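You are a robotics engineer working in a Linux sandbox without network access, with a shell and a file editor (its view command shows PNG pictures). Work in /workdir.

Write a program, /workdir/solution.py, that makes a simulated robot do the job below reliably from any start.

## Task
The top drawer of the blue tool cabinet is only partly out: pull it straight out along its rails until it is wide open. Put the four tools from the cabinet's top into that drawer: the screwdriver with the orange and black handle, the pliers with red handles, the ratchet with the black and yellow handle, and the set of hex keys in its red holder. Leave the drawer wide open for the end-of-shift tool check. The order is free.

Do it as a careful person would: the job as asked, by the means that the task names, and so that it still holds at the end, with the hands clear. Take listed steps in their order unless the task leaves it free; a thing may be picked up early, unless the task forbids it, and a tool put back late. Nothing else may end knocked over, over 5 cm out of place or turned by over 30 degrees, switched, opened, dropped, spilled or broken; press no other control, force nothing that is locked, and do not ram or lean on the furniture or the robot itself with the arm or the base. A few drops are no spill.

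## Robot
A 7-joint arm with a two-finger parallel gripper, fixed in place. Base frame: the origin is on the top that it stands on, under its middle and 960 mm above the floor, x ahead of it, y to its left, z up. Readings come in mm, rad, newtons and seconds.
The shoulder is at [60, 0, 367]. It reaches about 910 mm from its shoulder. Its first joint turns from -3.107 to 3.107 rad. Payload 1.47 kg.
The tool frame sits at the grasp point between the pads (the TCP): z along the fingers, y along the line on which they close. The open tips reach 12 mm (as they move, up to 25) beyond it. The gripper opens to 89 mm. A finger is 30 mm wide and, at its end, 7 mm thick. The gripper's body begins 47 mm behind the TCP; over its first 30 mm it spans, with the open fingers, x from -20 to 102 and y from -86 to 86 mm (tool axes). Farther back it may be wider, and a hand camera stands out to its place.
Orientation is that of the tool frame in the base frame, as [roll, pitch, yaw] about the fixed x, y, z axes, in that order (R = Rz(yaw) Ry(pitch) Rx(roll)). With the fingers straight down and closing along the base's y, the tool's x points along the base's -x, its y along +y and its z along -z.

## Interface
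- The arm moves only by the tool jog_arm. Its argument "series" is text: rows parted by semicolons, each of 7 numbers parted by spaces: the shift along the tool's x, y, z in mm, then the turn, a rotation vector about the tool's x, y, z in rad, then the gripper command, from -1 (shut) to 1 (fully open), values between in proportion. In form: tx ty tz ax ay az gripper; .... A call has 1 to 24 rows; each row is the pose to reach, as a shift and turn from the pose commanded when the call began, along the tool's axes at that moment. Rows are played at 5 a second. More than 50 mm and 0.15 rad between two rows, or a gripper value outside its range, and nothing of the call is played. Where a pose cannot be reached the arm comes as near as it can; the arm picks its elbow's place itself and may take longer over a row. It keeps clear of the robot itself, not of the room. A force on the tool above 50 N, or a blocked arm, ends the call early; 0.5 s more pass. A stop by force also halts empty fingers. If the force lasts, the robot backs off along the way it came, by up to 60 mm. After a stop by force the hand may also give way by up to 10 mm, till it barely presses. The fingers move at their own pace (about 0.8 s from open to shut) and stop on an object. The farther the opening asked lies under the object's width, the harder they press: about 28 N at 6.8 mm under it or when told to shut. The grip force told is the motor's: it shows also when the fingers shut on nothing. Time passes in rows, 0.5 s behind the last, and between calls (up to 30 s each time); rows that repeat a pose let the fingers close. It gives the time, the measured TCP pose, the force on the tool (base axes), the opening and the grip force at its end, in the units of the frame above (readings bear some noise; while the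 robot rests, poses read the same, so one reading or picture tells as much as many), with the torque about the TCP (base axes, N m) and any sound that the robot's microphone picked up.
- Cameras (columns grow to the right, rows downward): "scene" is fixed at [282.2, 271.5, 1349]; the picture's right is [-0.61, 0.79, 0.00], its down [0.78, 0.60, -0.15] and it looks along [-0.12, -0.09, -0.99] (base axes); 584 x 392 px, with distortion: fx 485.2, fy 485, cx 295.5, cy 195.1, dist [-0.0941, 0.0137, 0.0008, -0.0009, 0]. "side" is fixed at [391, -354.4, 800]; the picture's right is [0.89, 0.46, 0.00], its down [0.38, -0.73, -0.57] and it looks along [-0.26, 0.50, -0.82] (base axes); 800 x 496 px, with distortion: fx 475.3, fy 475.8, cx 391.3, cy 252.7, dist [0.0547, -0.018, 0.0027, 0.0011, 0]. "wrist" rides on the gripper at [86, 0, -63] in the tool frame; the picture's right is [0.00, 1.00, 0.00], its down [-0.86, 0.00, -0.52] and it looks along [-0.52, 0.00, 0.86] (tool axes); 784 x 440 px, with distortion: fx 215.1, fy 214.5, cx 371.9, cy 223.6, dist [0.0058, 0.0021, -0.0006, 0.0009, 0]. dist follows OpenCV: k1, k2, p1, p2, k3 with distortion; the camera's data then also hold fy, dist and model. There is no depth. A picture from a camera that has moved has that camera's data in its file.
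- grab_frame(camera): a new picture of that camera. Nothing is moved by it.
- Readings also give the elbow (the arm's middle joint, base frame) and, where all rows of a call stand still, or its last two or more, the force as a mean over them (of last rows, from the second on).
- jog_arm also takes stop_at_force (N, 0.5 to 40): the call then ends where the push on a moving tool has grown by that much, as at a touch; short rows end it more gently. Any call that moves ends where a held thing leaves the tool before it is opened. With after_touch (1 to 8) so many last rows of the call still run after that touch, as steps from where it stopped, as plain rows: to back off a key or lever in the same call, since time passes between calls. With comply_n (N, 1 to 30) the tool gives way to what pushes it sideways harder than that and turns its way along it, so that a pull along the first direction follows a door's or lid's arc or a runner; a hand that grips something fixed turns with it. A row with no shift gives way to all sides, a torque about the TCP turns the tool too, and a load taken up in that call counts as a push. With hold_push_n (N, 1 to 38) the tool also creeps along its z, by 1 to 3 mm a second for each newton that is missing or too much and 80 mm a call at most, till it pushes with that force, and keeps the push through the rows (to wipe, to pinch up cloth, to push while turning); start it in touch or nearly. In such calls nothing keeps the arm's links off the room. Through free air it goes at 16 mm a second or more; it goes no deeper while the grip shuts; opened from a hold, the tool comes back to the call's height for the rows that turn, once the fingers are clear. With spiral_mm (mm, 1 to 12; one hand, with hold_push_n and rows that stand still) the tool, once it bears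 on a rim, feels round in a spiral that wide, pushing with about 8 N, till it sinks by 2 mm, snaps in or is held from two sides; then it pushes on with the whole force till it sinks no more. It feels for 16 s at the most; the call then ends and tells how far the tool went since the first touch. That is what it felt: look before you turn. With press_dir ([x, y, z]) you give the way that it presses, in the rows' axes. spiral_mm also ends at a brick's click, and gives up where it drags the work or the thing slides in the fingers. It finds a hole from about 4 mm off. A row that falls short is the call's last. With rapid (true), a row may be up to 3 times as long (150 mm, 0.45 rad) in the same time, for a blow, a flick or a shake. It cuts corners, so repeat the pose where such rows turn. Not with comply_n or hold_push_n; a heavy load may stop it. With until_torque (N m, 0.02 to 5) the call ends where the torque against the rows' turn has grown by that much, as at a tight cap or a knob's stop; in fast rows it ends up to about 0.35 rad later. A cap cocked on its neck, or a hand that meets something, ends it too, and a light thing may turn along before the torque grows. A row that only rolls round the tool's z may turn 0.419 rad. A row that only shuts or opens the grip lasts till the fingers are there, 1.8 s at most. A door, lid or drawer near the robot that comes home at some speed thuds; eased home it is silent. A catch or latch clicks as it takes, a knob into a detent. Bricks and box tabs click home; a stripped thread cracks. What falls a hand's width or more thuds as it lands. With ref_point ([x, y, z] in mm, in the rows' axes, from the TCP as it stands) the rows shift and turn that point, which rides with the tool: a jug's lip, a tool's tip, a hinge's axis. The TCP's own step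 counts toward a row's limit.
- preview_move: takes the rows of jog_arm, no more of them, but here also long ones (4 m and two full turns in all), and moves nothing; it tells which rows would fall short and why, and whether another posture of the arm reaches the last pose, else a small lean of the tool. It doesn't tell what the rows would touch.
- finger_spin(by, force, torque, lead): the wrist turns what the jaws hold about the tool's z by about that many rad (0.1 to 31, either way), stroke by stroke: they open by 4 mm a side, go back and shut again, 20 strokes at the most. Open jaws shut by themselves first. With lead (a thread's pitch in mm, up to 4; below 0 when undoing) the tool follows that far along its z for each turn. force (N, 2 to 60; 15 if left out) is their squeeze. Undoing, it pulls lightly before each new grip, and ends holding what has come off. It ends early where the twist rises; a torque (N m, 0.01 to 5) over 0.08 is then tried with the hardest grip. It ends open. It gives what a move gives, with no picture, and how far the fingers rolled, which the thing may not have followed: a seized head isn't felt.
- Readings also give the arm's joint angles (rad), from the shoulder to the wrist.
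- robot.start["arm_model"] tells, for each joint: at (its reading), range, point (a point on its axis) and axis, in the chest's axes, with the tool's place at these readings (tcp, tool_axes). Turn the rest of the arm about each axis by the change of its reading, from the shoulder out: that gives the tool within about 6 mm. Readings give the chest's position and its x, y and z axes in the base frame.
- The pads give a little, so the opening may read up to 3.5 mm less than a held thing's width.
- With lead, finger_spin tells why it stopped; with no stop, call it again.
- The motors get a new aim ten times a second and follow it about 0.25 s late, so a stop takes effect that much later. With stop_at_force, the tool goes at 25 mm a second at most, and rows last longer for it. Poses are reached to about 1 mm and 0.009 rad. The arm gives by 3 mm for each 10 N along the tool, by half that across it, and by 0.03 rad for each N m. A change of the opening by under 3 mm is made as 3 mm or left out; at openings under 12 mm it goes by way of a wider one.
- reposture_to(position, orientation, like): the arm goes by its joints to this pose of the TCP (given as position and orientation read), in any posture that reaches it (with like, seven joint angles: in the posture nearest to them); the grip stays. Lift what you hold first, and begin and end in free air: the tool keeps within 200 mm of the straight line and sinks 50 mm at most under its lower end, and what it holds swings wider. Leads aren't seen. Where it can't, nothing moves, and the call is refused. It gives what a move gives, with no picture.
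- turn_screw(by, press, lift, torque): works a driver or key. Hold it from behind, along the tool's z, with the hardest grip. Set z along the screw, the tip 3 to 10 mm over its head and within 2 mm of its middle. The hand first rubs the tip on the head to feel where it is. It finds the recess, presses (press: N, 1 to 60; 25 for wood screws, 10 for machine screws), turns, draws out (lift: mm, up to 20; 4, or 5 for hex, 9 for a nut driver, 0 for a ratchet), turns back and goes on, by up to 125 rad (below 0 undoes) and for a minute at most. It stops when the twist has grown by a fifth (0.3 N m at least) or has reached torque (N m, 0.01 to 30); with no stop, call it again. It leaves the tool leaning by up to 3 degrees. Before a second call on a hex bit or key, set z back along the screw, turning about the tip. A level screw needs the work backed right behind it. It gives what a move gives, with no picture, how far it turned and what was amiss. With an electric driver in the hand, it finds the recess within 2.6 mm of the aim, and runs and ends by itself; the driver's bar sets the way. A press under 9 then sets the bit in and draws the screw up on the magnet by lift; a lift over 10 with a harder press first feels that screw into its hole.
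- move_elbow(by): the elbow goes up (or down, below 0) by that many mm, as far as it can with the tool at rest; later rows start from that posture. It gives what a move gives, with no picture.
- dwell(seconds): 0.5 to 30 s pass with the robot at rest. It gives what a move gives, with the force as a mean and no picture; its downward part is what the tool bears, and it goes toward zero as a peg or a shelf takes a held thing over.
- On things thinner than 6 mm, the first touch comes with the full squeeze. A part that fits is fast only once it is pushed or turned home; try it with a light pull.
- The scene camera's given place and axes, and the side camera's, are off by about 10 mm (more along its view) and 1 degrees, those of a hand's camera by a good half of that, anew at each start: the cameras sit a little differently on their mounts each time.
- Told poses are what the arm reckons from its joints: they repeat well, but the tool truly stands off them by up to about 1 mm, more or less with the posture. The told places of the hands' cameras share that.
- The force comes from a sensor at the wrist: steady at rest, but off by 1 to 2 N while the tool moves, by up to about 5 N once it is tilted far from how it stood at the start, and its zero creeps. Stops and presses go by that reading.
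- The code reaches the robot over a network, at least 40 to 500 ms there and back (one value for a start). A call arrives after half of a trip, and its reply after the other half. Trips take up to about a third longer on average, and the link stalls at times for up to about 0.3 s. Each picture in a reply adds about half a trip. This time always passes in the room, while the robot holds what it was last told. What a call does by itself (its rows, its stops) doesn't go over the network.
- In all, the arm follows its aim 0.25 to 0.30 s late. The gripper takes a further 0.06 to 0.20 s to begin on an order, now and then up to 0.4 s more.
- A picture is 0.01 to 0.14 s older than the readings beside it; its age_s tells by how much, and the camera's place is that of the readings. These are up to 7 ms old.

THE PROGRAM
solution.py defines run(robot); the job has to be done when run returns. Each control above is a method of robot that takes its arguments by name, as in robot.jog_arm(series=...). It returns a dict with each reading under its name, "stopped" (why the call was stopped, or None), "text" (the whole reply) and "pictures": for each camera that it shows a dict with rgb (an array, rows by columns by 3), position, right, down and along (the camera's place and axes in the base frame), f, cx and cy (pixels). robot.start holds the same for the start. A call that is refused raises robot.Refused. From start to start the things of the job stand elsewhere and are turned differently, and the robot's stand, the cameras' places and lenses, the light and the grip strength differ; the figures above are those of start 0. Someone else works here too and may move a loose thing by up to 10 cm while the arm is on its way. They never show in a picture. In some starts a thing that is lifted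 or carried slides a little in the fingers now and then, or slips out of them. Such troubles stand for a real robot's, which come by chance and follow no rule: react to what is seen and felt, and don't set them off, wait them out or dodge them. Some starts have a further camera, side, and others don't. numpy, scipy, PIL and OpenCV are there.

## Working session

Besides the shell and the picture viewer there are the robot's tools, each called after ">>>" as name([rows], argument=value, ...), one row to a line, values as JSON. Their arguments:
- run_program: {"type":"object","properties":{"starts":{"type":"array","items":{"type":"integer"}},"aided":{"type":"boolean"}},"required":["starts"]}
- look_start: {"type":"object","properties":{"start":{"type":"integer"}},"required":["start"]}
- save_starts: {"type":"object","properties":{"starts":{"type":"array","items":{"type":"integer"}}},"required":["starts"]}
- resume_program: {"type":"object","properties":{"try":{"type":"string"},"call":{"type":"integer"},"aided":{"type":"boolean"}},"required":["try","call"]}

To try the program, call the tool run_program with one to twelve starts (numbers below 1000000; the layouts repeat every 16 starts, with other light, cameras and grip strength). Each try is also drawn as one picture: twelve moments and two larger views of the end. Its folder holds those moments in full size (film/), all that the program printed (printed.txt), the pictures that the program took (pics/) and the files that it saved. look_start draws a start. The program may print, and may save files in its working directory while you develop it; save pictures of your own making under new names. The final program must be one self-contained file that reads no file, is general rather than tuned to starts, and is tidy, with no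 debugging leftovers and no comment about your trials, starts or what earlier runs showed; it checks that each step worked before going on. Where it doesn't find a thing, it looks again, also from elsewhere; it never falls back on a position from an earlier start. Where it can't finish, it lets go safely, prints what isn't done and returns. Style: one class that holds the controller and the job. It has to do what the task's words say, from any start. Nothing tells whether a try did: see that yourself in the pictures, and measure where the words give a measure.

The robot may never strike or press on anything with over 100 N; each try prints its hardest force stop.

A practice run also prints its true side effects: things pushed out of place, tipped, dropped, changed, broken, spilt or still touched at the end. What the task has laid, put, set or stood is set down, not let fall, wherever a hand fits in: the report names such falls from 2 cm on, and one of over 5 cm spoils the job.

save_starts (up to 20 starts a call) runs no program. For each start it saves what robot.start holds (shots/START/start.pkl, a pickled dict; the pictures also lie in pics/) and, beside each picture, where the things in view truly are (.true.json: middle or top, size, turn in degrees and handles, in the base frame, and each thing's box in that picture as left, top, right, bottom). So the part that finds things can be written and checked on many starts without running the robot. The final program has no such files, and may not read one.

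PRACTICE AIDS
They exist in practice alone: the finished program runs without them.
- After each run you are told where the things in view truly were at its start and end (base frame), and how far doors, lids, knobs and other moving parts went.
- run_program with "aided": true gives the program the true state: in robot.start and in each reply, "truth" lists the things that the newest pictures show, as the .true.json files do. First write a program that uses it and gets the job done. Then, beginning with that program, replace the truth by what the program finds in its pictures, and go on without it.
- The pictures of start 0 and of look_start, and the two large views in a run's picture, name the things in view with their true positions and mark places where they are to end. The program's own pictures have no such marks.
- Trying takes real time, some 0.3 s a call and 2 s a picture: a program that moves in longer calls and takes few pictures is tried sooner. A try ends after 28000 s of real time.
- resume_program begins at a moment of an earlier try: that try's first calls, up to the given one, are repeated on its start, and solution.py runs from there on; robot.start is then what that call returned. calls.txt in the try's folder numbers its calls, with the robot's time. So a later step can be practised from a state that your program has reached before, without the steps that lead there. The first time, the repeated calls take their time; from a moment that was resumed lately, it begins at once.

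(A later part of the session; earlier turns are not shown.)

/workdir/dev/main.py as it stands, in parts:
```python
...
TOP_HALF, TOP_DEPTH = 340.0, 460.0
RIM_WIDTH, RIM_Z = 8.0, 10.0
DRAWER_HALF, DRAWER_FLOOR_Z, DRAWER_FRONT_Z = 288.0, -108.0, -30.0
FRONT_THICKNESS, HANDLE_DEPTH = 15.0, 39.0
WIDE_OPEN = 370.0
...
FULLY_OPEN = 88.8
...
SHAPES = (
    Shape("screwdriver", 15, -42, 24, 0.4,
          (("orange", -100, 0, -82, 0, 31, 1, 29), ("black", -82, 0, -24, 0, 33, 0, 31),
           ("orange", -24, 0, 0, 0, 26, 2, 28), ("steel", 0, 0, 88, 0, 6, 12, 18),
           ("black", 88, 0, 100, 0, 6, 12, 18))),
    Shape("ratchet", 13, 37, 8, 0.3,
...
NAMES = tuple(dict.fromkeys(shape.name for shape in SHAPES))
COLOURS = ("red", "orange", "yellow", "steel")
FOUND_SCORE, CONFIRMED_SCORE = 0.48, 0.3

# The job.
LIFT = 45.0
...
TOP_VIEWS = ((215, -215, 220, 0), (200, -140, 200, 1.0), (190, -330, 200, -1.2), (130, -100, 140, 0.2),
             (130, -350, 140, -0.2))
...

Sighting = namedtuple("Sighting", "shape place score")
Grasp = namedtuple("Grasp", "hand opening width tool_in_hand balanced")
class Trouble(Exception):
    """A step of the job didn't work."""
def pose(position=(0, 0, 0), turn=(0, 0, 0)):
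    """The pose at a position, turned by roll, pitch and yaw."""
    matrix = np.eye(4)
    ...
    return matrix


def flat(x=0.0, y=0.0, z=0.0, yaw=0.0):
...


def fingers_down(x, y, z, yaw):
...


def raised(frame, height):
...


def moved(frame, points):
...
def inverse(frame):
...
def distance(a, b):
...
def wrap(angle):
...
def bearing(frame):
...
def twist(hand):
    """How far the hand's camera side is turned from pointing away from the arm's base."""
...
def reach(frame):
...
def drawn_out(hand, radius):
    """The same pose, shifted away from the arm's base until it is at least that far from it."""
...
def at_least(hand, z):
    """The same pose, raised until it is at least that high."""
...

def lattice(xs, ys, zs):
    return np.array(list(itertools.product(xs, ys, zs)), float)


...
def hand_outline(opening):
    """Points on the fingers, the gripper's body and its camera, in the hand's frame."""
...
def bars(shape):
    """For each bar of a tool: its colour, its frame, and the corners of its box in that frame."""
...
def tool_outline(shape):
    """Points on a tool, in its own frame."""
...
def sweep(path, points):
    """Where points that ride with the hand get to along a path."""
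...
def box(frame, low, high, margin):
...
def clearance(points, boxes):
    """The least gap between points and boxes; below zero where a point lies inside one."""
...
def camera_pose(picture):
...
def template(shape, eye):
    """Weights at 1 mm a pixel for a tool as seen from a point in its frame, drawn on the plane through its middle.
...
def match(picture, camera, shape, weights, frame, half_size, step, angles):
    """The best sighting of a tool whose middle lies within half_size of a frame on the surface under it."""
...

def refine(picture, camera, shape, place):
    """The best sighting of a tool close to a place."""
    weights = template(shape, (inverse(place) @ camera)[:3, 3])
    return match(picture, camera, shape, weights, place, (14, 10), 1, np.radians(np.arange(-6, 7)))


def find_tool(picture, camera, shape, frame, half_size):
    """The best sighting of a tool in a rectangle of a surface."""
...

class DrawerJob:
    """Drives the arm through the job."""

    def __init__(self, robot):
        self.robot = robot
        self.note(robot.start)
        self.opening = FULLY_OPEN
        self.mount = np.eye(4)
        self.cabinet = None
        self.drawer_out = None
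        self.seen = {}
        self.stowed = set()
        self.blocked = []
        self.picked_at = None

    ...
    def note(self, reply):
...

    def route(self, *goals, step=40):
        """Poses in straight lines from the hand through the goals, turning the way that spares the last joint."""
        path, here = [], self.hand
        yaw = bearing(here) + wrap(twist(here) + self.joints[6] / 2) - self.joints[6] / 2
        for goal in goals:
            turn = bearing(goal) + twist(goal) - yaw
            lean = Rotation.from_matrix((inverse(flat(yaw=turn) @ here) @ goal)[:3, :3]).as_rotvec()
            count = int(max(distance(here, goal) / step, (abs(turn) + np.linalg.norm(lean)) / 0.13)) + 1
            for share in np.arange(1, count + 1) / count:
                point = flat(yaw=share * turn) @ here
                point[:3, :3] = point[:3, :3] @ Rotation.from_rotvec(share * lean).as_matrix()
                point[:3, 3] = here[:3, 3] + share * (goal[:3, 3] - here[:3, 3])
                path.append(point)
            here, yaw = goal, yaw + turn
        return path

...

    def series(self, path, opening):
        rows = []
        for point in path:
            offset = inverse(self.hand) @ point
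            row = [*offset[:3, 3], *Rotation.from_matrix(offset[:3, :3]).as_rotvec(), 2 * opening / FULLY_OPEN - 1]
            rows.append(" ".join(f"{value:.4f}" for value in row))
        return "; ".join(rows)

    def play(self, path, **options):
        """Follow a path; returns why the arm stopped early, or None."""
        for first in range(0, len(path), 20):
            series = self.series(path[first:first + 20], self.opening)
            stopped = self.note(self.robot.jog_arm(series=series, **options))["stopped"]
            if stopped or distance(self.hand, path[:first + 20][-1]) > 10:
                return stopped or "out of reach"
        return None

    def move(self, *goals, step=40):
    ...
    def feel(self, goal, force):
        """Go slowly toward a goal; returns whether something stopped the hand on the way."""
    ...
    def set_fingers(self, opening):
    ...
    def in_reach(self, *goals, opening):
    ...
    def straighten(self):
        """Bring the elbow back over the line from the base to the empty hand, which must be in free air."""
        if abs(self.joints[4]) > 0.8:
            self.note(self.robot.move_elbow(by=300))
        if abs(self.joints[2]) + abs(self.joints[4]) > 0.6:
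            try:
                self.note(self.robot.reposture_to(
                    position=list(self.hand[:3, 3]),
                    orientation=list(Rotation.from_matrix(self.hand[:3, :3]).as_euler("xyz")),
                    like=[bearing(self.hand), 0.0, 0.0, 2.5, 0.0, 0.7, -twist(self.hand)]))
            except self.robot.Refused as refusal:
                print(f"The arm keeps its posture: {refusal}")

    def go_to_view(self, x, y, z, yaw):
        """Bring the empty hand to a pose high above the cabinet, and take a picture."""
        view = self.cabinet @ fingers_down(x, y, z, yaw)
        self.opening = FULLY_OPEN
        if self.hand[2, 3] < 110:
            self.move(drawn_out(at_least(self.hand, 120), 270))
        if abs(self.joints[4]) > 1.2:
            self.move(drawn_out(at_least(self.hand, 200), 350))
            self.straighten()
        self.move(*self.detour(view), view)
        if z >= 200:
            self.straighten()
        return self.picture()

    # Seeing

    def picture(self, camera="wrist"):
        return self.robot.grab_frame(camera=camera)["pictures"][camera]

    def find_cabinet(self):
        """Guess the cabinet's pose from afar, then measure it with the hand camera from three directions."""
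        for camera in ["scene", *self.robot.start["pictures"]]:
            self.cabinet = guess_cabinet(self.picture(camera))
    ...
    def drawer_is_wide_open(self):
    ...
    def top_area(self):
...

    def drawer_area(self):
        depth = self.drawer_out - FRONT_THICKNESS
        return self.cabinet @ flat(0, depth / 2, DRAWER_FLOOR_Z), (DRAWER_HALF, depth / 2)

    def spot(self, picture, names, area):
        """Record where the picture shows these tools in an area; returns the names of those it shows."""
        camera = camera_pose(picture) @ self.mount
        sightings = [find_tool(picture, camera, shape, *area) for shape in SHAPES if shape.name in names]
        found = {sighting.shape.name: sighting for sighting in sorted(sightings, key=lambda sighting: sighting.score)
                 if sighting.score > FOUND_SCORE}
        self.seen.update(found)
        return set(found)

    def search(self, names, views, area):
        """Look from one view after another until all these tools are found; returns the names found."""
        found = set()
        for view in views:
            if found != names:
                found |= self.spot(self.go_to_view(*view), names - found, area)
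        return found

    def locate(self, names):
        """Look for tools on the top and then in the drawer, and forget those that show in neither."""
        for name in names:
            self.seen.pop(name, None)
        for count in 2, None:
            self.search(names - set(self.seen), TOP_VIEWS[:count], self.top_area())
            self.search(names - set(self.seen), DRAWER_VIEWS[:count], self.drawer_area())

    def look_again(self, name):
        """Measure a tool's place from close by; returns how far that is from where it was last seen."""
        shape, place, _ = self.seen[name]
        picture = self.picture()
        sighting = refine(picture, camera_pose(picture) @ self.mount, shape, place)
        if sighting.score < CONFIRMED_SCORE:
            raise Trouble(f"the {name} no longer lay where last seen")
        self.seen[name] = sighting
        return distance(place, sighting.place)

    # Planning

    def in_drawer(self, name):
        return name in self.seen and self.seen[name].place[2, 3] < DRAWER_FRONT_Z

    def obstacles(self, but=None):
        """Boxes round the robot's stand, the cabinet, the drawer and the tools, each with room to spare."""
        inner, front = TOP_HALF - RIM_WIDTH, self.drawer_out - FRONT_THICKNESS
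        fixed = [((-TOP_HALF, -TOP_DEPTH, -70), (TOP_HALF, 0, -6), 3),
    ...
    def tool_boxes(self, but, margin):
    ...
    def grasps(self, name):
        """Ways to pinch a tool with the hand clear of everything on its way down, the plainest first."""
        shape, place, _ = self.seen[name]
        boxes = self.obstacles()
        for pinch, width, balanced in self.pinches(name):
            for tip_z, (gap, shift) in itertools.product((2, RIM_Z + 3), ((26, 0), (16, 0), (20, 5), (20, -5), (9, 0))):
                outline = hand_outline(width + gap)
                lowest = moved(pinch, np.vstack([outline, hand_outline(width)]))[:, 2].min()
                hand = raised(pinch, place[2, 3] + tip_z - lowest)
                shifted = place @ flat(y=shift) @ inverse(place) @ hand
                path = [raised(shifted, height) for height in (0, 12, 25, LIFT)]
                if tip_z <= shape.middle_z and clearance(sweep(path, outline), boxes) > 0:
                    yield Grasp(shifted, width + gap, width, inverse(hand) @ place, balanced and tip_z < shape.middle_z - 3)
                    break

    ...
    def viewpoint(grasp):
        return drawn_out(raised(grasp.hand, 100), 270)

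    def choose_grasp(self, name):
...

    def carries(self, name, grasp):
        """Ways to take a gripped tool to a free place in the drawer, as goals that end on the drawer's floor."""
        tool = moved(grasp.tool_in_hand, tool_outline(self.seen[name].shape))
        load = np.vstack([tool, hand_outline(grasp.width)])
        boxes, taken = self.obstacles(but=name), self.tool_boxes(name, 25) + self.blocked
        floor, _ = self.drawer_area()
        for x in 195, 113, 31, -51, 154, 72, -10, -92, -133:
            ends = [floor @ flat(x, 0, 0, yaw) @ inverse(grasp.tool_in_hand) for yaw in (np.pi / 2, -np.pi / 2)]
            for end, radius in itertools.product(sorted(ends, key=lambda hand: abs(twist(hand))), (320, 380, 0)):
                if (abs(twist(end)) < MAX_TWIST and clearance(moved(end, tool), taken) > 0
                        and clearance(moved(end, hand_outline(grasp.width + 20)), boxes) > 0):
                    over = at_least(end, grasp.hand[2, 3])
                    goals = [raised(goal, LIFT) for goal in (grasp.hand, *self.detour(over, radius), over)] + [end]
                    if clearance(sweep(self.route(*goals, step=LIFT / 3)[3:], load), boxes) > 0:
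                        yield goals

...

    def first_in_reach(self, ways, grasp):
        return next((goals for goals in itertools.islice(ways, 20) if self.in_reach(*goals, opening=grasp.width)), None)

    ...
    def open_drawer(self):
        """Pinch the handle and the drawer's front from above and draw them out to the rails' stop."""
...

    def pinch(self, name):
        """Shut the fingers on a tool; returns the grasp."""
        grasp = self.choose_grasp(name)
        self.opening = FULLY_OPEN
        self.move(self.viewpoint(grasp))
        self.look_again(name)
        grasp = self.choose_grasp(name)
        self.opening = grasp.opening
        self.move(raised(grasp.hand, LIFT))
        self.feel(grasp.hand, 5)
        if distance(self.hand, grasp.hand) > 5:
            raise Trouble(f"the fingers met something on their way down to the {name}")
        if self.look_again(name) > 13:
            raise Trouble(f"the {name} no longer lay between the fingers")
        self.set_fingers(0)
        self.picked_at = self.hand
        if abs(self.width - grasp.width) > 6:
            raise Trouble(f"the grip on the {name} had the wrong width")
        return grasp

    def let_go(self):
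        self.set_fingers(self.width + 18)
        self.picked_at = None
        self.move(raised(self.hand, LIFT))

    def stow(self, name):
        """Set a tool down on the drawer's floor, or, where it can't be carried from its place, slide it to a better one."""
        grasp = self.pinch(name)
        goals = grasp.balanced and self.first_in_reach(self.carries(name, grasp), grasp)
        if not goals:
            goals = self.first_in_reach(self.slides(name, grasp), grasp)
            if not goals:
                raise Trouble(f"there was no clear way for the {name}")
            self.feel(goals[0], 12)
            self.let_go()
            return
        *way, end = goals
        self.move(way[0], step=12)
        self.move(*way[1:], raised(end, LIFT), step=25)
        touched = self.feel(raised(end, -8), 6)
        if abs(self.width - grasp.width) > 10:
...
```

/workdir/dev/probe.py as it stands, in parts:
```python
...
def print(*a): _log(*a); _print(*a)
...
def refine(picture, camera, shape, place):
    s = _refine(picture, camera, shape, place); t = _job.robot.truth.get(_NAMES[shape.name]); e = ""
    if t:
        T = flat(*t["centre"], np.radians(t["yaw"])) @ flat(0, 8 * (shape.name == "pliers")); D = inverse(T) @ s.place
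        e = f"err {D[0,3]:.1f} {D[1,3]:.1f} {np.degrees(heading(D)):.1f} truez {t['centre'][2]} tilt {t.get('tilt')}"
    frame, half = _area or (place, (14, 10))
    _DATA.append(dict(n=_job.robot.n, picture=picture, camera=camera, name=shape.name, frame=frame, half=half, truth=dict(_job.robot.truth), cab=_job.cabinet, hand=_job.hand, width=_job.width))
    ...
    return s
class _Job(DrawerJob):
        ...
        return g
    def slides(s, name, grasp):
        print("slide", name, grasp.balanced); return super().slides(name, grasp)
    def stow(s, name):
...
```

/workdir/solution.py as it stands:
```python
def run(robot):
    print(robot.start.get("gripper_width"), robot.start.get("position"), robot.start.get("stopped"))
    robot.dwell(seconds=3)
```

View /workdir/runs/015_start11/pics/220_wrist.png

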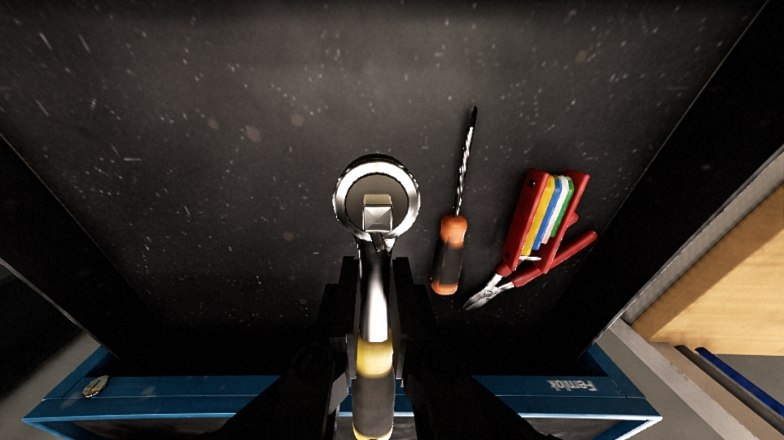

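```bash
cd /workdir && cat dev/exp_grip.py; sed -n 62,75p runs/013_start2/log.txt | cut -c1-200;  grep -n -B8 -A3 "left the tool" runs/014_start13/log.txt | cut -c1-200
```

```text
def run(robot):
    np.set_printoptions(suppress=True, linewidth=200)
    job = DrawerJob(robot)
    job.cabinet = flat(200, 210)
    def true(name):
        return [t for t in robot.grab_frame(camera="wrist")["truth"] if t["name"] == name][0]
    def mean(n=6):
        r = [robot.dwell(seconds=0.5) for _ in range(n)]
        return np.mean([x["contact_force"] for x in r], 0), np.mean([x["torque"] for x in r], 0)
    job.go_to_view(fingers_down(215, -215, 220, 0))
    for name, y0, xs in (("ratchet", 0, ((-4, 23), (14, 12), (28, 12), (42, 12), (56, 12), (84, 28))), ("pliers", 8, ((-40, 55), (-12, 53), (4, 44), (24, 22), (40, 24))), ("cross screwdriver", 0, ((-12, 27), (-34, 32), (-62, 33)))):
        for x, w in xs:
            t = true(name)
            place = flat(t["centre"][0], t["centre"][1], 0, np.radians(t["yaw"])) @ flat(0, y0)
            hand = min((place @ fingers_down(x, 0, 27, f) for f in (0, np.pi)), key=lambda h: abs(twist(h)))
            job.opening = w + 26
            job.move(drawn_out(raised(hand, 100), 270), raised(hand, 42))
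            f0, t0 = mean()
            job.feel(hand, 5); job.set_fingers(0); w0 = job.width
            s = job.play(job.route(raised(hand, 42), step=12))
            a = true(name)
            f1, t1 = mean()
            for _ in range(2):
                s = s or job.play(job.route(flat(60, 0) @ raised(hand, 42), raised(hand, 42), flat(60, 0) @ raised(hand, 42), raised(hand, 42), step=30))
            b = true(name)
            dt = inverse(place)[:3, :3] @ (t1 - t0)
            print(name, x, "w", w0, job.width, "weight", round(f0[2] - f1[2], 2), "torque", dt.round(3), "com", round(x + 1000 * dt[1] / (f0[2] - f1[2])), "tilt", a.get("tilt"), b.get("tilt"), "z", a["centre"][2], b["centre"][2], s)
            job.feel(raised(hand, -5), 6); job.set_fingers(w + 20); job.move(raised(hand, 42), drawn_out(raised(hand, 100), 270))
        job.go_to_view(fingers_down(215, -215, 220, 0))
  grasp ratchet [37.  -0.  27.1] [-0.    0.    3.14] open 40 twist -0.21 
  54 jog_ t103 [ 248 -203  128] q [-0.8 -0.2 -0.1  2.9 -0.   0.4  0.2] F [0.3 0.1 0.1] w 88.8 
  55 see ratchet 0.63 [ 266. -233.    0.] 120 err -0.1 -0.8 0.5 truez 16.0 tilt 0
  grasp ratchet [37.   0.  27.1] [0.   0.   3.14] open 40 twist -0.24 
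  57 jog_ t105 [ 248 -201   72] q [-0.8  0.1 -0.   2.9  0.   0.1  0.2] F [ 0.1  0.4 -0.3] w 39.6 
  58 jog_ t108 [ 248 -201   27] q [-0.8  0.4  0.   2.9  0.1 -0.1  0.2] F [0.4 0.1 0. ] w 39.6 
  59 see ratchet 0.37 [ 267. -235.    0.] 119 err -3.1 -0.8 -0.5 truez 16.0 tilt 0
  60 jog_ t110 [ 248 -201   27] q [-0.8  0.4  0.   2.9  0.1 -0.1  0.2] F [ 0.5 -0.5 -0.2] w 15.5 mean force: [0.0, 0.07, 0.55]
  62 jog_ t111 [ 247 -201   72] q [-0.8  0.1 -0.   2.9  0.1  0.1  0.2] F [ 0.4  0.2 -2.6] w 15.5 
  63 jog_ t112 [ 315 -167   72] q [-0.7  0.2  0.1  2.8 -0.1  0.1  0.3] F [0.1 0.2 0. ] w 0.0 stopped in row 4: the held thing left the tool; the commanded pose is now the measured one
Looking again: a move ended early (stopped in row 4: the held thing left the tool; the commanded pose is now the measured one).
  64 dwel t114 [ 315 -167   72] q [-0.7  0.2  0.1  2.8 -0.1  0.1  0.3] F [ 0.1 -0.2  0.1] w 0.0 mean force: [0.29, -0.07, -0.04]
  65 jog_ t115 [ 315 -167   72] q [-0.7  0.2  0.1  2.8 -0.1  0.1  0.3] F [0.1 0.  0. ] w 18.1 mean force: [0.29, -0.06, -0.04]
  66 jog_ t117 [ 315 -167  117] q [-0.7 -0.   0.1  2.8  0.   0.3  0.2] F [ 0.3  0.1 -0.2] w 18.1 
63-  54 see ratchet 0.64 [ 235. -140.    0.] 80 err -0.3 -1.0 0.1 truez 16.0 tilt 0
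64-  grasp ratchet [37.  -0.  27.1] [0.   0.   3.14] open 40 twist -1.22 
65-  56 jog_ t108 [ 241 -104   72] q [-0.5 -0.  -0.   3.1 -0.   0.   1.2] F [ 0.  -0.7  0.6] w 40.0 
66-  57 jog_ t111 [ 241 -104   26] q [-0.5  0.4 -0.   3.1 -0.  -0.3  1.2] F [-0.1  0.   0.3] w 40.0 
67-  58 see ratchet 0.44 [ 233. -143.    0.] 80 err -3.3 -0.0 0.1 truez 16.0 tilt 0
68-  59 jog_ t113 [ 241 -104   26] q [-0.5  0.4 -0.   3.1 -0.  -0.3  1.2] F [-0.6  0.2  0.2] w 15.6 mean force: [-0.46, -0.1, 0.57]
69-  60 preview: row 13, 14, 15, 16 (row 13: joint 7 at its end (1 is at the shoulder); short by 15.0 mm and 
70-  61 preview: row 13, 14, 15, 16 (row 13: joint 7 at its end (1 is at the shoulder); short by 13.0 mm and 
71:  63 jog_ t115 [ 242 -104   72] q [-0.5 -0.  -0.   3.1 -0.   0.   1.2] F [ 0.  -0.2  0. ] w 0.0 stopped in row 4: the held thing left the tool; the commanded pose is now the measured one
72:Looking again: a move ended early (stopped in row 4: the held thing left the tool; the commanded pose is now the measured one).
73-  64 dwel t117 [ 242 -104   72] q [-0.5 -0.  -0.   3.1 -0.   0.   1.2] F [0.  0.  0.1] w 0.0 mean force: [-0.11, 0.0, 0.05]
74-  65 jog_ t118 [ 242 -104   72] q [-0.5 -0.  -0.   3.1 -0.   0.   1.2] F [-0.4  0.1  0.2] w 18.0 mean force: [-0.12, -0.01, 0.06]
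75-  66 jog_ t120 [ 242 -104  117] q [-0.5 -0.4 -0.   3.2 -0.   0.3  1.2] F [ 0.1 -0.2 -0.1] w 18.0 
```

```bash
cd /workdir && cp dev/main.py dev/main_v2.py && cat > /tmp/t.py <<'E'

def run(robot):
    job = DrawerJob(robot)
    for total in (2.9, 3.4):
        for unwrap in (False, True):
            rows = []
            for a in np.linspace(0, total, 12)[1:]:
                a = -a
                if not unwrap: a = wrap(a)
                rows.append(f"0 0 -60 0 0 {a:.3f} -1")
            print(total, unwrap, job.joints, robot.preview_move(series="; ".join(rows))["text"][:200])
E
cat dev/main.py /tmp/t.py > solution.py
```

```text
(no output)
```

>>> resume_program(try="014_start14", call=84)

```text
start 14: the program ran to its end; ended at 149 s after 4 calls; force stops 0; side effects: ratchet is still touched; picture: runs/018_start14/film.png
truly, at the start (base frame, mm): top tool cabinet drawer middle [218.0, -64.0, -88.0], slid to 130.0 (shut 0.0, open 375.0); cross screwdriver middle [318.0, -318.0, 15.0], turned 45.0 degrees; pliers middle [244.0, -177.0, 8.0], turned 161.0 degrees; ratchet middle [41.0, -252.0, 16.0], turned -146.0 degrees; hex key set middle [45.0, -405.0, 14.0], turned 137.0 degrees
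truly, at the end (base frame, mm): top tool cabinet drawer middle [392.0, 109.0, -88.0], slid to 375.0 (shut 0.0, open 375.0); cross screwdriver middle [219.0, -319.0, 15.0], turned 45.0 degrees; top tool cabinet drawer inside top [328.0, 45.0, -108.0], turned 135.0 degrees; pliers middle [480.0, -68.0, -100.0], turned -135.0 degrees; ratchet middle [41.0, -252.0, 16.0], turned -146.0 degrees; hex key set middle [45.0, -405.0, 14.0], turned 137.0 degrees
truly, parts that move: top tool cabinet drawer slides from 0 (shut) to 375 (open) mm: 130 at the start, 129.1 to 375 on the way, 375 at the end
2.9 False [-1.751  0.37   0.028  2.85   0.136 -0.079  0.689] every row is in reach
2.9 True [-1.751  0.37   0.028  2.85   0.136 -0.079  0.689] every row is in reach
3.4 False [-1.751  0.37   0.028  2.85   0.136 -0.079  0.689] every row is in reach
3.4 True [-1.751  0.37   0.028  2.85   0.136 -0.079  0.689] every row is in reach
```

```bash
cd /workdir && head -8 runs/014_start14/log.txt | cut -c1-150; cat > /tmp/t.py <<'E'

def run(robot):
    np.set_printoptions(suppress=True, linewidth=200)
    job = DrawerJob(robot)
    job.cabinet = flat(221.7, -61.2, 0, np.radians(-45)); job.drawer_out = 375
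    place = flat(38, -255, 0, np.radians(-146))
    job.seen["ratchet"] = Sighting(SHAPES[1], place, 1)
    grasp = Grasp(job.hand, 40, 14, inverse(job.hand) @ place, True)
    goals = next(job.carries("ratchet", grasp))
    path = job.route(*goals)
    print([round(twist(p), 2) for p in path])
    rows = path[::len(path) // 14 + 1]
    s = job.series(rows, 14)
    print(s.replace("; ", "\n"))
    print(robot.preview_move(series=s)["text"])
    R = np.array([[float(v) for v in r.split()] for r in s.split(";")])
    for i in range(1, len(R)):
        if R[i, 3:6] @ R[i-1, 3:6] < -1: R[i, 3:6] *= 1 - 2 * np.pi / np.linalg.norm(R[i, 3:6])
    print(robot.preview_move(series="; ".join(" ".join(f"{v:.4f}" for v in r) for r in R))["text"])
E
cat dev/main.py /tmp/t.py > solution.py
```

```text
  2 jog_ t5 [ 226 -372  220] q [-2.7 -0.6  1.5  2.4  0.8  1.   0.5] F [-0.2 -0.9  0.2] w 88.8 
  3 repo t8 [ 225 -372  220] q [-1.2 -0.   0.   2.4  0.   0.8  1.1] F [ 0.2  0.1 -0.1] w 88.8 
  5 jog_ t12 [ 226 -372  220] q [-1.1 -0.  -0.   2.4 -0.   0.8 -0.4] F [ 0.  -0.1 -0.1] w 88.8 
  7 jog_ t16 [ 227 -372  220] q [-1.  -0.  -0.1  2.4 -0.   0.8 -1.9] F [ 0.   0.1 -0.1] w 88.8 
  drawer True 126.0 130.0
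CAB [219.5 -65.4] -44.9 mount [0.2 1.  8.9] [0.08 0.45 0.15]
  10 jog_ t22 [318  33   1] q [-0.2  0.5 -0.   2.6 -1.9 -0.   2.6] F [ 0.5 -0.3 -0.1] w 88.8 
  11 jog_ t24 [317  32 -35] q [-0.3  0.7  0.2  2.5 -2.1  0.1  2.7] F [-0.4  0.1 -0.2] w 88.8 
```

>>> resume_program(try="014_start14", call=84)

```text
start 14: the program ran to its end; ended at 148 s after 2 calls; force stops 0; side effects: ratchet is still touched; picture: runs/019_start14/film.png
truly, at the start (base frame, mm): top tool cabinet drawer middle [218.0, -64.0, -88.0], slid to 130.0 (shut 0.0, open 375.0); cross screwdriver middle [318.0, -318.0, 15.0], turned 45.0 degrees; pliers middle [244.0, -177.0, 8.0], turned 161.0 degrees; ratchet middle [41.0, -252.0, 16.0], turned -146.0 degrees; hex key set middle [45.0, -405.0, 14.0], turned 137.0 degrees
truly, at the end (base frame, mm): top tool cabinet drawer middle [392.0, 109.0, -88.0], slid to 375.0 (shut 0.0, open 375.0); cross screwdriver middle [219.0, -319.0, 15.0], turned 45.0 degrees; top tool cabinet drawer inside top [328.0, 45.0, -108.0], turned 135.0 degrees; pliers middle [480.0, -68.0, -100.0], turned -135.0 degrees; ratchet middle [41.0, -252.0, 16.0], turned -146.0 degrees; hex key set middle [45.0, -405.0, 14.0], turned 137.0 degrees
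truly, parts that move: top tool cabinet drawer slides from 0 (shut) to 375 (open) mm: 130 at the start, 130 to 375 on the way, 375 at the end
[np.float64(-0.79), np.float64(-0.79), np.float64(-0.75), np.float64(-0.71), np.float64(-0.66), np.float64(-0.61), np.float64(-0.56), np.float64(-0.51), np.float64(-0.47), np.float64(-0.44), np.float64(-0.41), np.float64(-0.38), np.float64(-0.35), np.float64(-0.32), np.float64(-0.27), np.float64(-0.22), np.float64(-0.17), np.float64(-0.13), np.float64(-0.08), np.float64(-0.03), np.float64(0.03), np.float64(0.1), np.float64(0.17), np.float64(0.24), np.float64(0.31), np.float64(0.38), np.float64(0.46), np.float64(0.54), np.float64(0.63), np.float64(0.71), np.float64(0.8), np.float64(0.89), np.float64(0.89), np.float64(0.89), np.float64(0.89), np.float64(0.89)]
-0.0000 -0.0092 -22.5000 -0.0000 -0.0000 -0.0000 -0.6847
-29.1035 -33.7347 -44.9863 -0.0000 -0.0001 -0.2381 -0.6847
-72.7589 -84.3093 -44.9657 -0.0000 -0.0002 -0.5953 -0.6847
-136.1382 -106.9640 -44.9564 -0.0000 -0.0004 -0.9326 -0.6847
-209.3795 -115.6587 -44.9529 -0.0000 -0.0005 -1.2600 -0.6847
-271.4047 -106.9211 -44.9564 0.0000 -0.0006 -1.5874 -0.6847
-327.8219 -89.4675 -44.9636 0.0000 -0.0008 -1.9148 -0.6847
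-377.4970 -80.3307 -44.9673 0.0000 -0.0009 -2.2422 -0.6847
-423.8011 -75.3523 -44.9693 -0.0000 -0.0010 -2.5696 -0.6847
-475.0254 -79.6960 -44.9675 0.0000 -0.0012 -2.8970 -0.6847
-528.7098 -88.7006 -44.9639 -0.0000 0.0012 3.0587 -0.6847
-546.6046 -91.6710 31.5373 -0.0000 0.0012 2.9496 -0.6847
would fall short: row 11, 12 (row 11: joint 7 at its end (1 is at the shoulder); short by 14.0 mm and 1.518 rad; another posture of the arm reaches the last pose)
every row is in reach
```

```bash
cd /workdir && python3 - <<'E'
s=open('dev/main.py').read()
old=s[s.index("    def series(self"):s.index("    def play(self")]
new='''    def series(self, path, opening):
        rows, last = [], np.zeros(3)
        for point in path:
            offset = inverse(self.hand) @ point
            turn = Rotation.from_matrix(offset[:3, :3]).as_rotvec()
            last = turn * (1 - 2 * np.pi / np.linalg.norm(turn)) if turn @ last < -1 else turn
            rows.append(" ".join(f"{value:.4f}" for value in (*offset[:3, 3], *last, 2 * opening / FULLY_OPEN - 1)))
        return "; ".join(rows)

'''
open('dev/main.py','w').write(s.replace(old,new))
E
cat > /tmp/t.py <<'E'

class Test(DrawerJob):
    def drop(self, name, dx):
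        grasp = self.pinch(name)
        *way, end = self.first_in_reach(self.carries(name, grasp), grasp)
        self.move(way[0], step=12)
        shift = self.cabinet @ flat(dx) @ inverse(self.cabinet)
        self.move(*way[1:], shift @ raised(end, 90), step=25)
        self.let_go()
def run(robot):
    job = Test(robot)
    job.find_cabinet(); job.open_drawer()
    job.locate(set(NAMES))
    job.drop("screwdriver", 0); job.locate({"screwdriver"}); job.stow("screwdriver")
    job.locate({"ratchet"})
    job.drop("ratchet", -130); job.locate({"ratchet"}); job.stow("ratchet")
    job.locate({"pliers"})
    job.drop("pliers", 0); job.locate({"pliers", "hex keys"})
    # tip the hex set over on the top
    grasp = job.pinch("hex keys")
    job.move(raised(grasp.hand, 45), step=12)
    mid = job.cabinet @ fingers_down(170, -230, 80, 0)
    job.move(mid, mid @ pose(turn=(0.95, 0, 0)), raised(mid @ pose(turn=(0.95, 0, 0)), -25), step=25)
    job.set_fingers(88); job.move(job.hand @ flat(z=-50), raised(mid, 60))
    import pickle
    out = []
    for view in TOP_VIEWS[:3]:
        p = job.go_to_view(*view); out.append((p, camera_pose(p) @ job.mount, job.cabinet))
    pickle.dump(out, open("side.pkl", "wb"))
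E
cat dev/main.py /tmp/t.py > solution.py
```

```text
(no output)
```

>>> run_program(starts=[1])

```text
start 1: the program crashed; ended at 189 s after 113 calls; force stops 0; side effects: screwdriver was dropped, not set down; cross screwdriver was let fall 6 cm into its place; picture: runs/020_start1/film.png
truly, at the start (base frame, mm): top tool cabinet drawer middle [289.0, 6.0, -88.0], slid to 130.0 (shut 0.0, open 375.0); cross screwdriver middle [402.0, -266.0, 15.0], turned -108.0 degrees; pliers middle [234.0, -340.0, 8.0], turned -74.0 degrees; ratchet middle [179.0, -141.0, 16.0], turned 51.0 degrees; hex key set middle [178.0, -431.0, 14.0], turned -39.0 degrees
truly, at the end (base frame, mm): top tool cabinet drawer middle [462.0, 180.0, -88.0], slid to 375.0 (shut 0.0, open 375.0); cross screwdriver middle [559.0, -2.0, -97.0], turned 42.0 degrees; top tool cabinet drawer inside top [399.0, 116.0, -108.0], turned 135.0 degrees; pliers middle [318.0, -307.0, 8.0], turned -68.0 degrees; ratchet middle [496.0, 55.0, -92.0], turned -135.0 degrees; hex key set middle [178.0, -431.0, 14.0], turned -39.0 degrees; second tool cabinet drawer middle [197.0, -86.0, -181.0], slid to 0.0 (shut 0.0, open 375.0); third tool cabinet drawer middle [197.0, -86.0, -275.0], slid to 0.0 (shut 0.0, open 375.0)
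truly, parts that move: top tool cabinet drawer slides from 0 (shut) to 375 (open) mm: 130 at the start, 130 to 375 on the way, 375 at the end; second tool cabinet drawer slides from 0 (shut) to 375 (open) mm: 0 at the start, 0 to 0 on the way, 0 at the end; third tool cabinet drawer slides from 0 (shut) to 375 (open) mm: 0 at the start, 0 to 0 on the way, 0 at the end; fourth tool cabinet drawer slides from 0 (shut) to 375 (open) mm: 0 at the start, 0 to 0 on the way, 0 at the end
Traceback (most recent call last):
  File "solution.py", line 799, in run
    job.drop("pliers", 0); job.locate({"pliers", "hex keys"})
    ~~~~~~~~^^^^^^^^^^^^^
  File "solution.py", line 785, in drop
    grasp = self.pinch(name)
  File "solution.py", line 692, in pinch
    if self.look_again(name) > 13:
       ~~~~~~~~~~~~~~~^^^^^^
  File "solution.py", line 539, in look_again
    raise Trouble(f"the {name} no longer lay where last seen")
<run_path>.Trouble: the pliers no longer lay where last seen
```

```bash
cd /workdir && python3 - <<'E'
s=open('dev/main.py').read()
def rep(a,b,new):
    global s
    i=s.index(a); j=s.index(b,i)
    s=s[:i]+new+s[j:]
def sub(a,b):
    global s
    assert s.count(a)==1,(a,s.count(a))
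    s=s.replace(a,b)

rep('FOUND_SCORE, CONFIRMED_SCORE','Sighting = namedtuple','''FOUND_SCORE, NEAR_SCORE, HALF_HIDDEN_SCORE = 0.48, 0.38, 0.25

# The job. Views are hand poses (x, y, z, yaw) in the cabinet's frame; places are (x, distance behind the drawer's front).
LIFT = 45.0
LANE_X = 135.0
PLACES = ((135, 95), (135, 165), (-85, 95), (-85, 165), (135, 235), (-85, 235), (135, 130), (-85, 130), (25, 270))
MAX_TRIES = 10
TOP_VIEWS = ((215, -215, 220, 0), (200, -140, 200, 1.0), (190, -330, 200, -1.2), (130, -100, 140, 0.2),
             (130, -350, 140, -0.2))
DRAWER_VIEWS = ((120, 190, 130, 0), (130, 200, 120, 1.3), (-20, 240, 120, 1.6), (150, 90, 130, -0.8))

''')
sub('''def refine(picture, camera, shape, place):
    """The best sighting of a tool close to a place."""
    weights = template(shape, (inverse(place) @ camera)[:3, 3])
    return match(picture, camera, shape, weights, place, (14, 10), 1, np.radians(np.arange(-6, 7)))
''','''def refine(picture, camera, shape, place):
    """The best sighting of a tool close to a place."""
    weights = template(shape, (inverse(place) @ camera)[:3, 3])
    return match(picture, camera, shape, weights, place, (30, 12), 1, np.radians(np.arange(-6, 7)))
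''')
sub('''

class DrawerJob:''','''

def mistakable(a, b):
    """Whether two sightings could be of the same thing."""
    alike = a.shape.bars[0][0] == b.shape.bars[0][0]
    return a.shape.name == b.shape.name or (alike and distance(a.place, b.place) < 45)


class DrawerJob:''')
rep('    def route(self','    def series(self','''    def route(self, *goals, step=40, start=None):
        """Poses in straight lines from the hand through the goals, turning the way that spares the last joint."""
        path, here = [], self.hand if start is None else start
        wound = self.joints[6] / 2 if start is None else 0.0
        yaw = bearing(here) + wrap(twist(here) + wound) - wound
        for goal in goals:
            turn = bearing(goal) + twist(goal) - yaw
            lean = Rotation.from_matrix((inverse(flat(yaw=turn) @ here) @ goal)[:3, :3]).as_rotvec()
            count = int(max(distance(here, goal) / step, (abs(turn) + np.linalg.norm(lean)) / 0.13)) + 1
            for share in np.arange(1, count + 1) / count:
                point = flat(yaw=share * turn) @ here
                point[:3, :3] = point[:3, :3] @ Rotation.from_rotvec(share * lean).as_matrix()
                point[:3, 3] = here[:3, 3] + share * (goal[:3, 3] - here[:3, 3])
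                path.append(point)
            here, yaw = goal, yaw + turn
        return path

    def detour(self, goal, radius=330):
        """Waypoints toward a goal that keep their distance from the arm's base."""
        path = self.route(goal, step=10)
        points = [path[len(path) * fifths // 5] for fifths in range(1, 5)]
        return [drawn_out(point, radius) for point in points] if min(map(reach, points)) < radius else []

''')
rep('    def go_to_view(self','    # Seeing','''    def go_to_view(self, x, y, z, yaw):
        """Bring the empty hand as near as it gets to a pose high above the cabinet, and take a picture."""
        view = self.cabinet @ fingers_down(x, y, z, yaw)
        if self.hand[2, 3] < 110:
            self.move(drawn_out(at_least(self.hand, 120), 270))
        self.opening = FULLY_OPEN
        if abs(self.joints[4]) > 1.2:
            self.play(self.route(drawn_out(at_least(self.hand, 200), 350)))
            self.straighten()
        self.play(self.route(*self.detour(view), view))
        if self.hand[2, 3] > 180:
            self.straighten()
        return self.picture()

''')
rep('    def drawer_area(self','    # Planning','''    def drawer_area(self):
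        back, front = -30, self.drawer_out - FRONT_THICKNESS
        return self.cabinet @ flat(0, (front + back) / 2, DRAWER_FLOOR_Z), (DRAWER_HALF, (front - back) / 2)

    def spot(self, picture, names, area):
        """Record where the picture shows these tools in an area; returns the names of those it shows."""
        camera = camera_pose(picture) @ self.mount
        sightings = [find_tool(picture, camera, shape, *area) for shape in SHAPES if shape.name in names]
        others = [sighting for name, sighting in self.seen.items() if name not in names]
        found = {}
        for sighting in sorted(sightings, key=lambda sighting: -sighting.score):
            rivals = [*found.values(), *(other for other in others if other.score > sighting.score)]
            if sighting.score > FOUND_SCORE and not any(mistakable(sighting, rival) for rival in rivals):
                found[sighting.shape.name] = sighting
        self.seen.update(found)
        return set(found)

    def search(self, names, views, area, also=frozenset()):
        """Look from one view after another until all these tools are found; returns the names found."""
        found = set()
        for view in views:
            if not names <= found:
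                found |= self.spot(self.go_to_view(*view), (names | also) - found, area)
        return found

    def locate(self, names):
        """Look for tools on the top and then in the drawer, and forget those that show in neither."""
        for name in names:
            self.seen.pop(name, None)
        for count in 2, None:
            self.search(names - set(self.seen), TOP_VIEWS[:count], self.top_area())
            self.search(names - set(self.seen), DRAWER_VIEWS[:count], self.drawer_area(), also=self.stowed)

    def look_again(self, name, least_score):
        """Measure a tool's place from close by; returns how far that is from where it was last seen."""
        shape, place, _ = self.seen[name]
        picture = self.picture()
        sighting = refine(picture, camera_pose(picture) @ self.mount, shape, place)
        if sighting.score < least_score:
            raise Trouble(f"the {name} no longer lay where last seen")
        self.seen[name] = sighting
        return distance(place, sighting.place)

''')
sub('''        return drawn_out(raised(grasp.hand, 100), 270)
''','''        return drawn_out(at_least(raised(grasp.hand, 100), 60), 270)
''')
rep('    def carries(self','    def first_in_reach','''    def holding(self, grasp, x, y, z):
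        """The hand's pose that holds a tool at a point of the cabinet's frame, level and parallel to its front."""
        hands = [self.cabinet @ flat(x, y, z, yaw) @ inverse(grasp.tool_in_hand) for yaw in (0, np.pi)]
        return min(hands, key=lambda hand: abs(twist(hand)))

    def free_places(self, name, grasp):
        """Hand poses that lay a gripped tool on the drawer's floor, apart from where any tool lies now."""
        tool = moved(grasp.tool_in_hand, tool_outline(self.seen[name].shape))
        boxes, taken = self.obstacles(but=name), self.tool_boxes(None, 16) + self.blocked
        for x, behind_front in PLACES:
            end = self.holding(grasp, x, self.drawer_out - behind_front, DRAWER_FLOOR_Z)
            if (clearance(moved(end, tool), taken) > 0
                    and clearance(moved(end, hand_outline(grasp.width + 20)), boxes) > 0):
                yield end

    def carries(self, name, grasp):
        """Ways to a free place in the drawer, as the legs lift, across, down and the pose at the end.

        A tool from the top crosses the rim parallel to it and goes down right behind it, so that it is
        more than LIFT above a surface only briefly and can't fall with one end left on the rim.
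        """
        shape = self.seen[name].shape
        load = np.vstack([moved(grasp.tool_in_hand, tool_outline(shape)), hand_outline(grasp.width)])
        boxes, above = self.obstacles(but=name), raised(self.hand, LIFT)

        def clear(start, *goals):
            return clearance(sweep([start, *self.route(*goals, step=15, start=start)], load), boxes) > 0

        def supported(hand):
            x, y, _ = (inverse(self.cabinet) @ hand)[:3, 3]
            return abs(x) < TOP_HALF - 30 and 30 - TOP_DEPTH < y and (y > 0) == (hand[2, 3] < 0)

        def across(goal):
            turns = [shift @ above for shift in shifts(70, 140)]
            turns = sorted(filter(supported, turns), key=lambda turn: distance(above, turn) + distance(turn, goal))
            ways = [[goal], *([turn, goal] for turn in turns)]
            return itertools.islice((way for way in ways if clear(above, *way)), 2)

        edge = self.holding(grasp, LANE_X, -50, LIFT)
        to_edge = list(across(edge)) if above[2, 3] > 0 else None
        for end in self.free_places(name, grasp):
            low = raised(end, LIFT)
            if to_edge is None:
                yield from (([above], way, [], end) for way in across(low))
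            elif to_edge:
                downs = ([self.holding(grasp, LANE_X, y, z + LIFT) for z in (0, DRAWER_FLOOR_Z)] + [low]
                         for y in (90, 115, 145, 180))
                down = next((down for down in downs if clear(edge, *down)), None)
                yield from (([above], way, down, end) for way in to_edge if down)

    def slides(self, name, grasp):
        """Ways to slide a pinched tool toward the open part of its surface, as goals."""
        shape, place, _ = self.seen[name]
        tool = moved(grasp.tool_in_hand, tool_outline(shape))
        load = np.vstack([tool, hand_outline(grasp.width + 18)])
        boxes, taken = self.obstacles(but=name), self.tool_boxes(name, 20)
        least = min(0.0, clearance(moved(self.hand, load), boxes)) - 0.5
        middle = self.drawer_area()[0] if self.in_drawer(name) else self.cabinet @ flat(TOP_HALF / 2, -TOP_DEPTH / 2)
        for shift in sorted(shifts(40, 70, 100), key=lambda shift: distance(shift @ place, middle)):
            end = shift @ self.hand
            if (clearance(moved(end, tool), taken) > 0
                    and clearance(sweep(self.route(end, step=6), load), boxes) > least):
                yield end

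''')
rep('    def first_in_reach','    # The job','')
sub('''def lattice(xs''','''def shifts(*lengths):
    """Level shifts by these lengths in all directions."""
    return [flat(length * np.cos(angle), length * np.sin(angle))
            for length in lengths for angle in np.arange(16) * np.pi / 8]


def lattice(xs''')
rep('    def pinch(self','\n\ndef run(robot)','''    def pinch(self, name):
        """Shut the fingers on a tool; returns the grasp."""
        grasp = self.choose_grasp(name)
        self.opening = FULLY_OPEN
        self.move(self.viewpoint(grasp))
        if reach(grasp.hand) < 330 and abs(self.joints[2]) > 0.3:
            self.straighten()
        self.look_again(name, NEAR_SCORE)
        grasp = self.choose_grasp(name)
        self.set_fingers(grasp.opening)
        self.move(raised(grasp.hand, LIFT))
        self.feel(grasp.hand, 5)
        if distance(self.hand, grasp.hand) > 5:
            raise Trouble(f"the fingers met something on their way down to the {name}")
        if self.tries[name] < 4 and self.look_again(name, HALF_HIDDEN_SCORE) > self.seen[name].shape.leeway + 10:
            raise Trouble(f"the {name} no longer lay between the fingers")
        self.set_fingers(0)
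        self.picked_at = self.hand
        if abs(self.width - grasp.width) > 6:
            raise Trouble(f"the grip on the {name} had the wrong width")
        return grasp

    def let_go(self):
        self.set_fingers(self.width + 18)
        self.picked_at = None
        self.move(raised(self.hand, LIFT))

    def slide(self, name, grasp):
        """Draw a pinched tool over its surface to where there is more room round it."""
        for end in itertools.islice(self.slides(name, grasp), 20):
            if self.in_reach(end, opening=grasp.width):
                self.play(self.route(raised(self.hand, 3)))
                self.feel(raised(end, 3), 12)
                self.feel(raised(self.hand, -3), 6)
                self.let_go()
                return
        raise Trouble(f"there was no clear way for the {name}")

    def carry(self, name, grasp):
        """Bring a gripped tool down on the drawer's floor; returns False where there is no way there."""
        for lift, across, down, end in itertools.islice(self.carries(name, grasp), 12):
            if self.in_reach(*lift, *across, *down, end, opening=grasp.width):
                self.move(*lift, step=12)
                self.move(*across, step=25)
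                self.move(*down, step=25)
                touched = self.feel(raised(end, -8), 6)
                if abs(self.width - grasp.width) > 10 or not touched:
                    raise Trouble(f"the {name} slipped")
                if distance(self.hand, end) < 14:
                    return True
                self.blocked.append(box(end @ grasp.tool_in_hand, (0, 0, 0), (0, 0, 0), 20))
                return self.carry(name, grasp)
        return False

    def stow(self, name):
        """Lay a tool in the drawer, or, where it can't be carried from its place, slide it to a better one."""
        grasp = self.pinch(name)
        if not (grasp.balanced and self.carry(name, grasp)):
            self.slide(name, grasp)
            return
        self.let_go()
        self.opening = FULLY_OPEN
        self.move(raised(self.hand, 85))
        if name not in self.spot(self.picture(), self.stowed | {name}, self.drawer_area()):
            raise Trouble(f"the {name} didn't show in the drawer")
        self.stowed.add(name)

    def recover(self):
        """Set down whatever is still held, in the drawer or where it came from, and lift the hand clear."""
        if self.picked_at is not None:
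            self.note(self.robot.dwell(seconds=1))
            if self.width > 3 and distance(self.hand, self.picked_at) > 5:
                if self.hand[2, 3] > 0:
                    self.play(self.route(at_least(self.hand, self.picked_at[2, 3] + LIFT),
                                         raised(self.picked_at, LIFT), step=20))
                self.feel(raised(self.hand, -200), 6)
            self.set_fingers(self.width + 18)
            self.picked_at = None
        self.play(self.route(raised(self.hand, LIFT), step=20))

    def to_do(self):
        return {name for name in NAMES if name not in self.stowed and self.tries[name] < MAX_TRIES}

    def stow_next(self):
        """Find the tools still to do and work on one: the least tried, and of those the nearest to the drawer."""
        names = self.to_do()
        self.locate(names)
        for name in names - set(self.seen):
            self.tries[name] += 3
        if names & set(self.seen):
            name = min(names & set(self.seen),
                       key=lambda tool: (self.tries[tool], -(inverse(self.cabinet) @ self.seen[tool].place)[1, 3]))
            self.tries[name] += 2 if self.in_drawer(name) else 1
            self.stow(name)

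    def stow_tools(self):
        """Go on until a last look shows every tool laid in the drawer, or the tries are used up."""
        for _ in range(len(NAMES) * MAX_TRIES):
            try:
                if self.to_do():
                    self.stow_next()
                else:
                    self.stowed &= self.search(set(NAMES), DRAWER_VIEWS, self.drawer_area())
                    if not self.to_do():
                        return
            except (Trouble, self.robot.Refused) as trouble:
                print(f"Looking again: {trouble}.")
                self.recover()

    def report(self):
        undone = [f"the {name} didn't show in the drawer" if not self.in_drawer(name)
                  else f"the {name} lay in the drawer without having been set down properly"
                  for name in NAMES if name not in self.stowed]
        if self.drawer_out is None or self.drawer_out < WIDE_OPEN - 8:
            undone.append("the drawer isn't wide open")
        print(f"Not done: {'; '.join(undone)}." if undone else "All four tools lie in the wide open drawer.")

    def run(self):
        try:
            self.find_cabinet()
            self.open_drawer()
            self.stow_tools()
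            if not self.drawer_is_wide_open():
                self.open_drawer()
        except (Trouble, self.robot.Refused) as trouble:
            print(f"Stopped: {trouble}.")
            self.recover()
        self.report()
''')
sub('''        self.stowed = set()
''','''        self.stowed = set()
        self.tries = dict.fromkeys(NAMES, 0)
''')
sub('''        if abs(self.joints[2]) + abs(self.joints[4]) > 0.6:''','''        if abs(self.joints[2]) > 0.3 or abs(self.joints[4]) > 0.4:''')
sub("itertools.product((2, RIM_Z + 3)","itertools.product((1.2, RIM_Z + 3)")
open('dev/main.py','w').write(s)

p=open('dev/probe.py').read()
p=p.replace('''    frame, half = _area or (place, (14, 10))''','''    frame, half = _area or (place, (14, 10))''')
p=p.replace('''    def slides(s, name, grasp):
        print("slide", name, grasp.balanced); return super().slides(name, grasp)''','''    def slide(s, name, grasp):
        print("slide", name, grasp.balanced); return super().slide(name, grasp)''')
open('dev/probe.py','w').write(p)
E
cat dev/main.py dev/probe.py > solution.py && python3 -c "import solution" && rm -f log.txt
```

```text
(no output)
```

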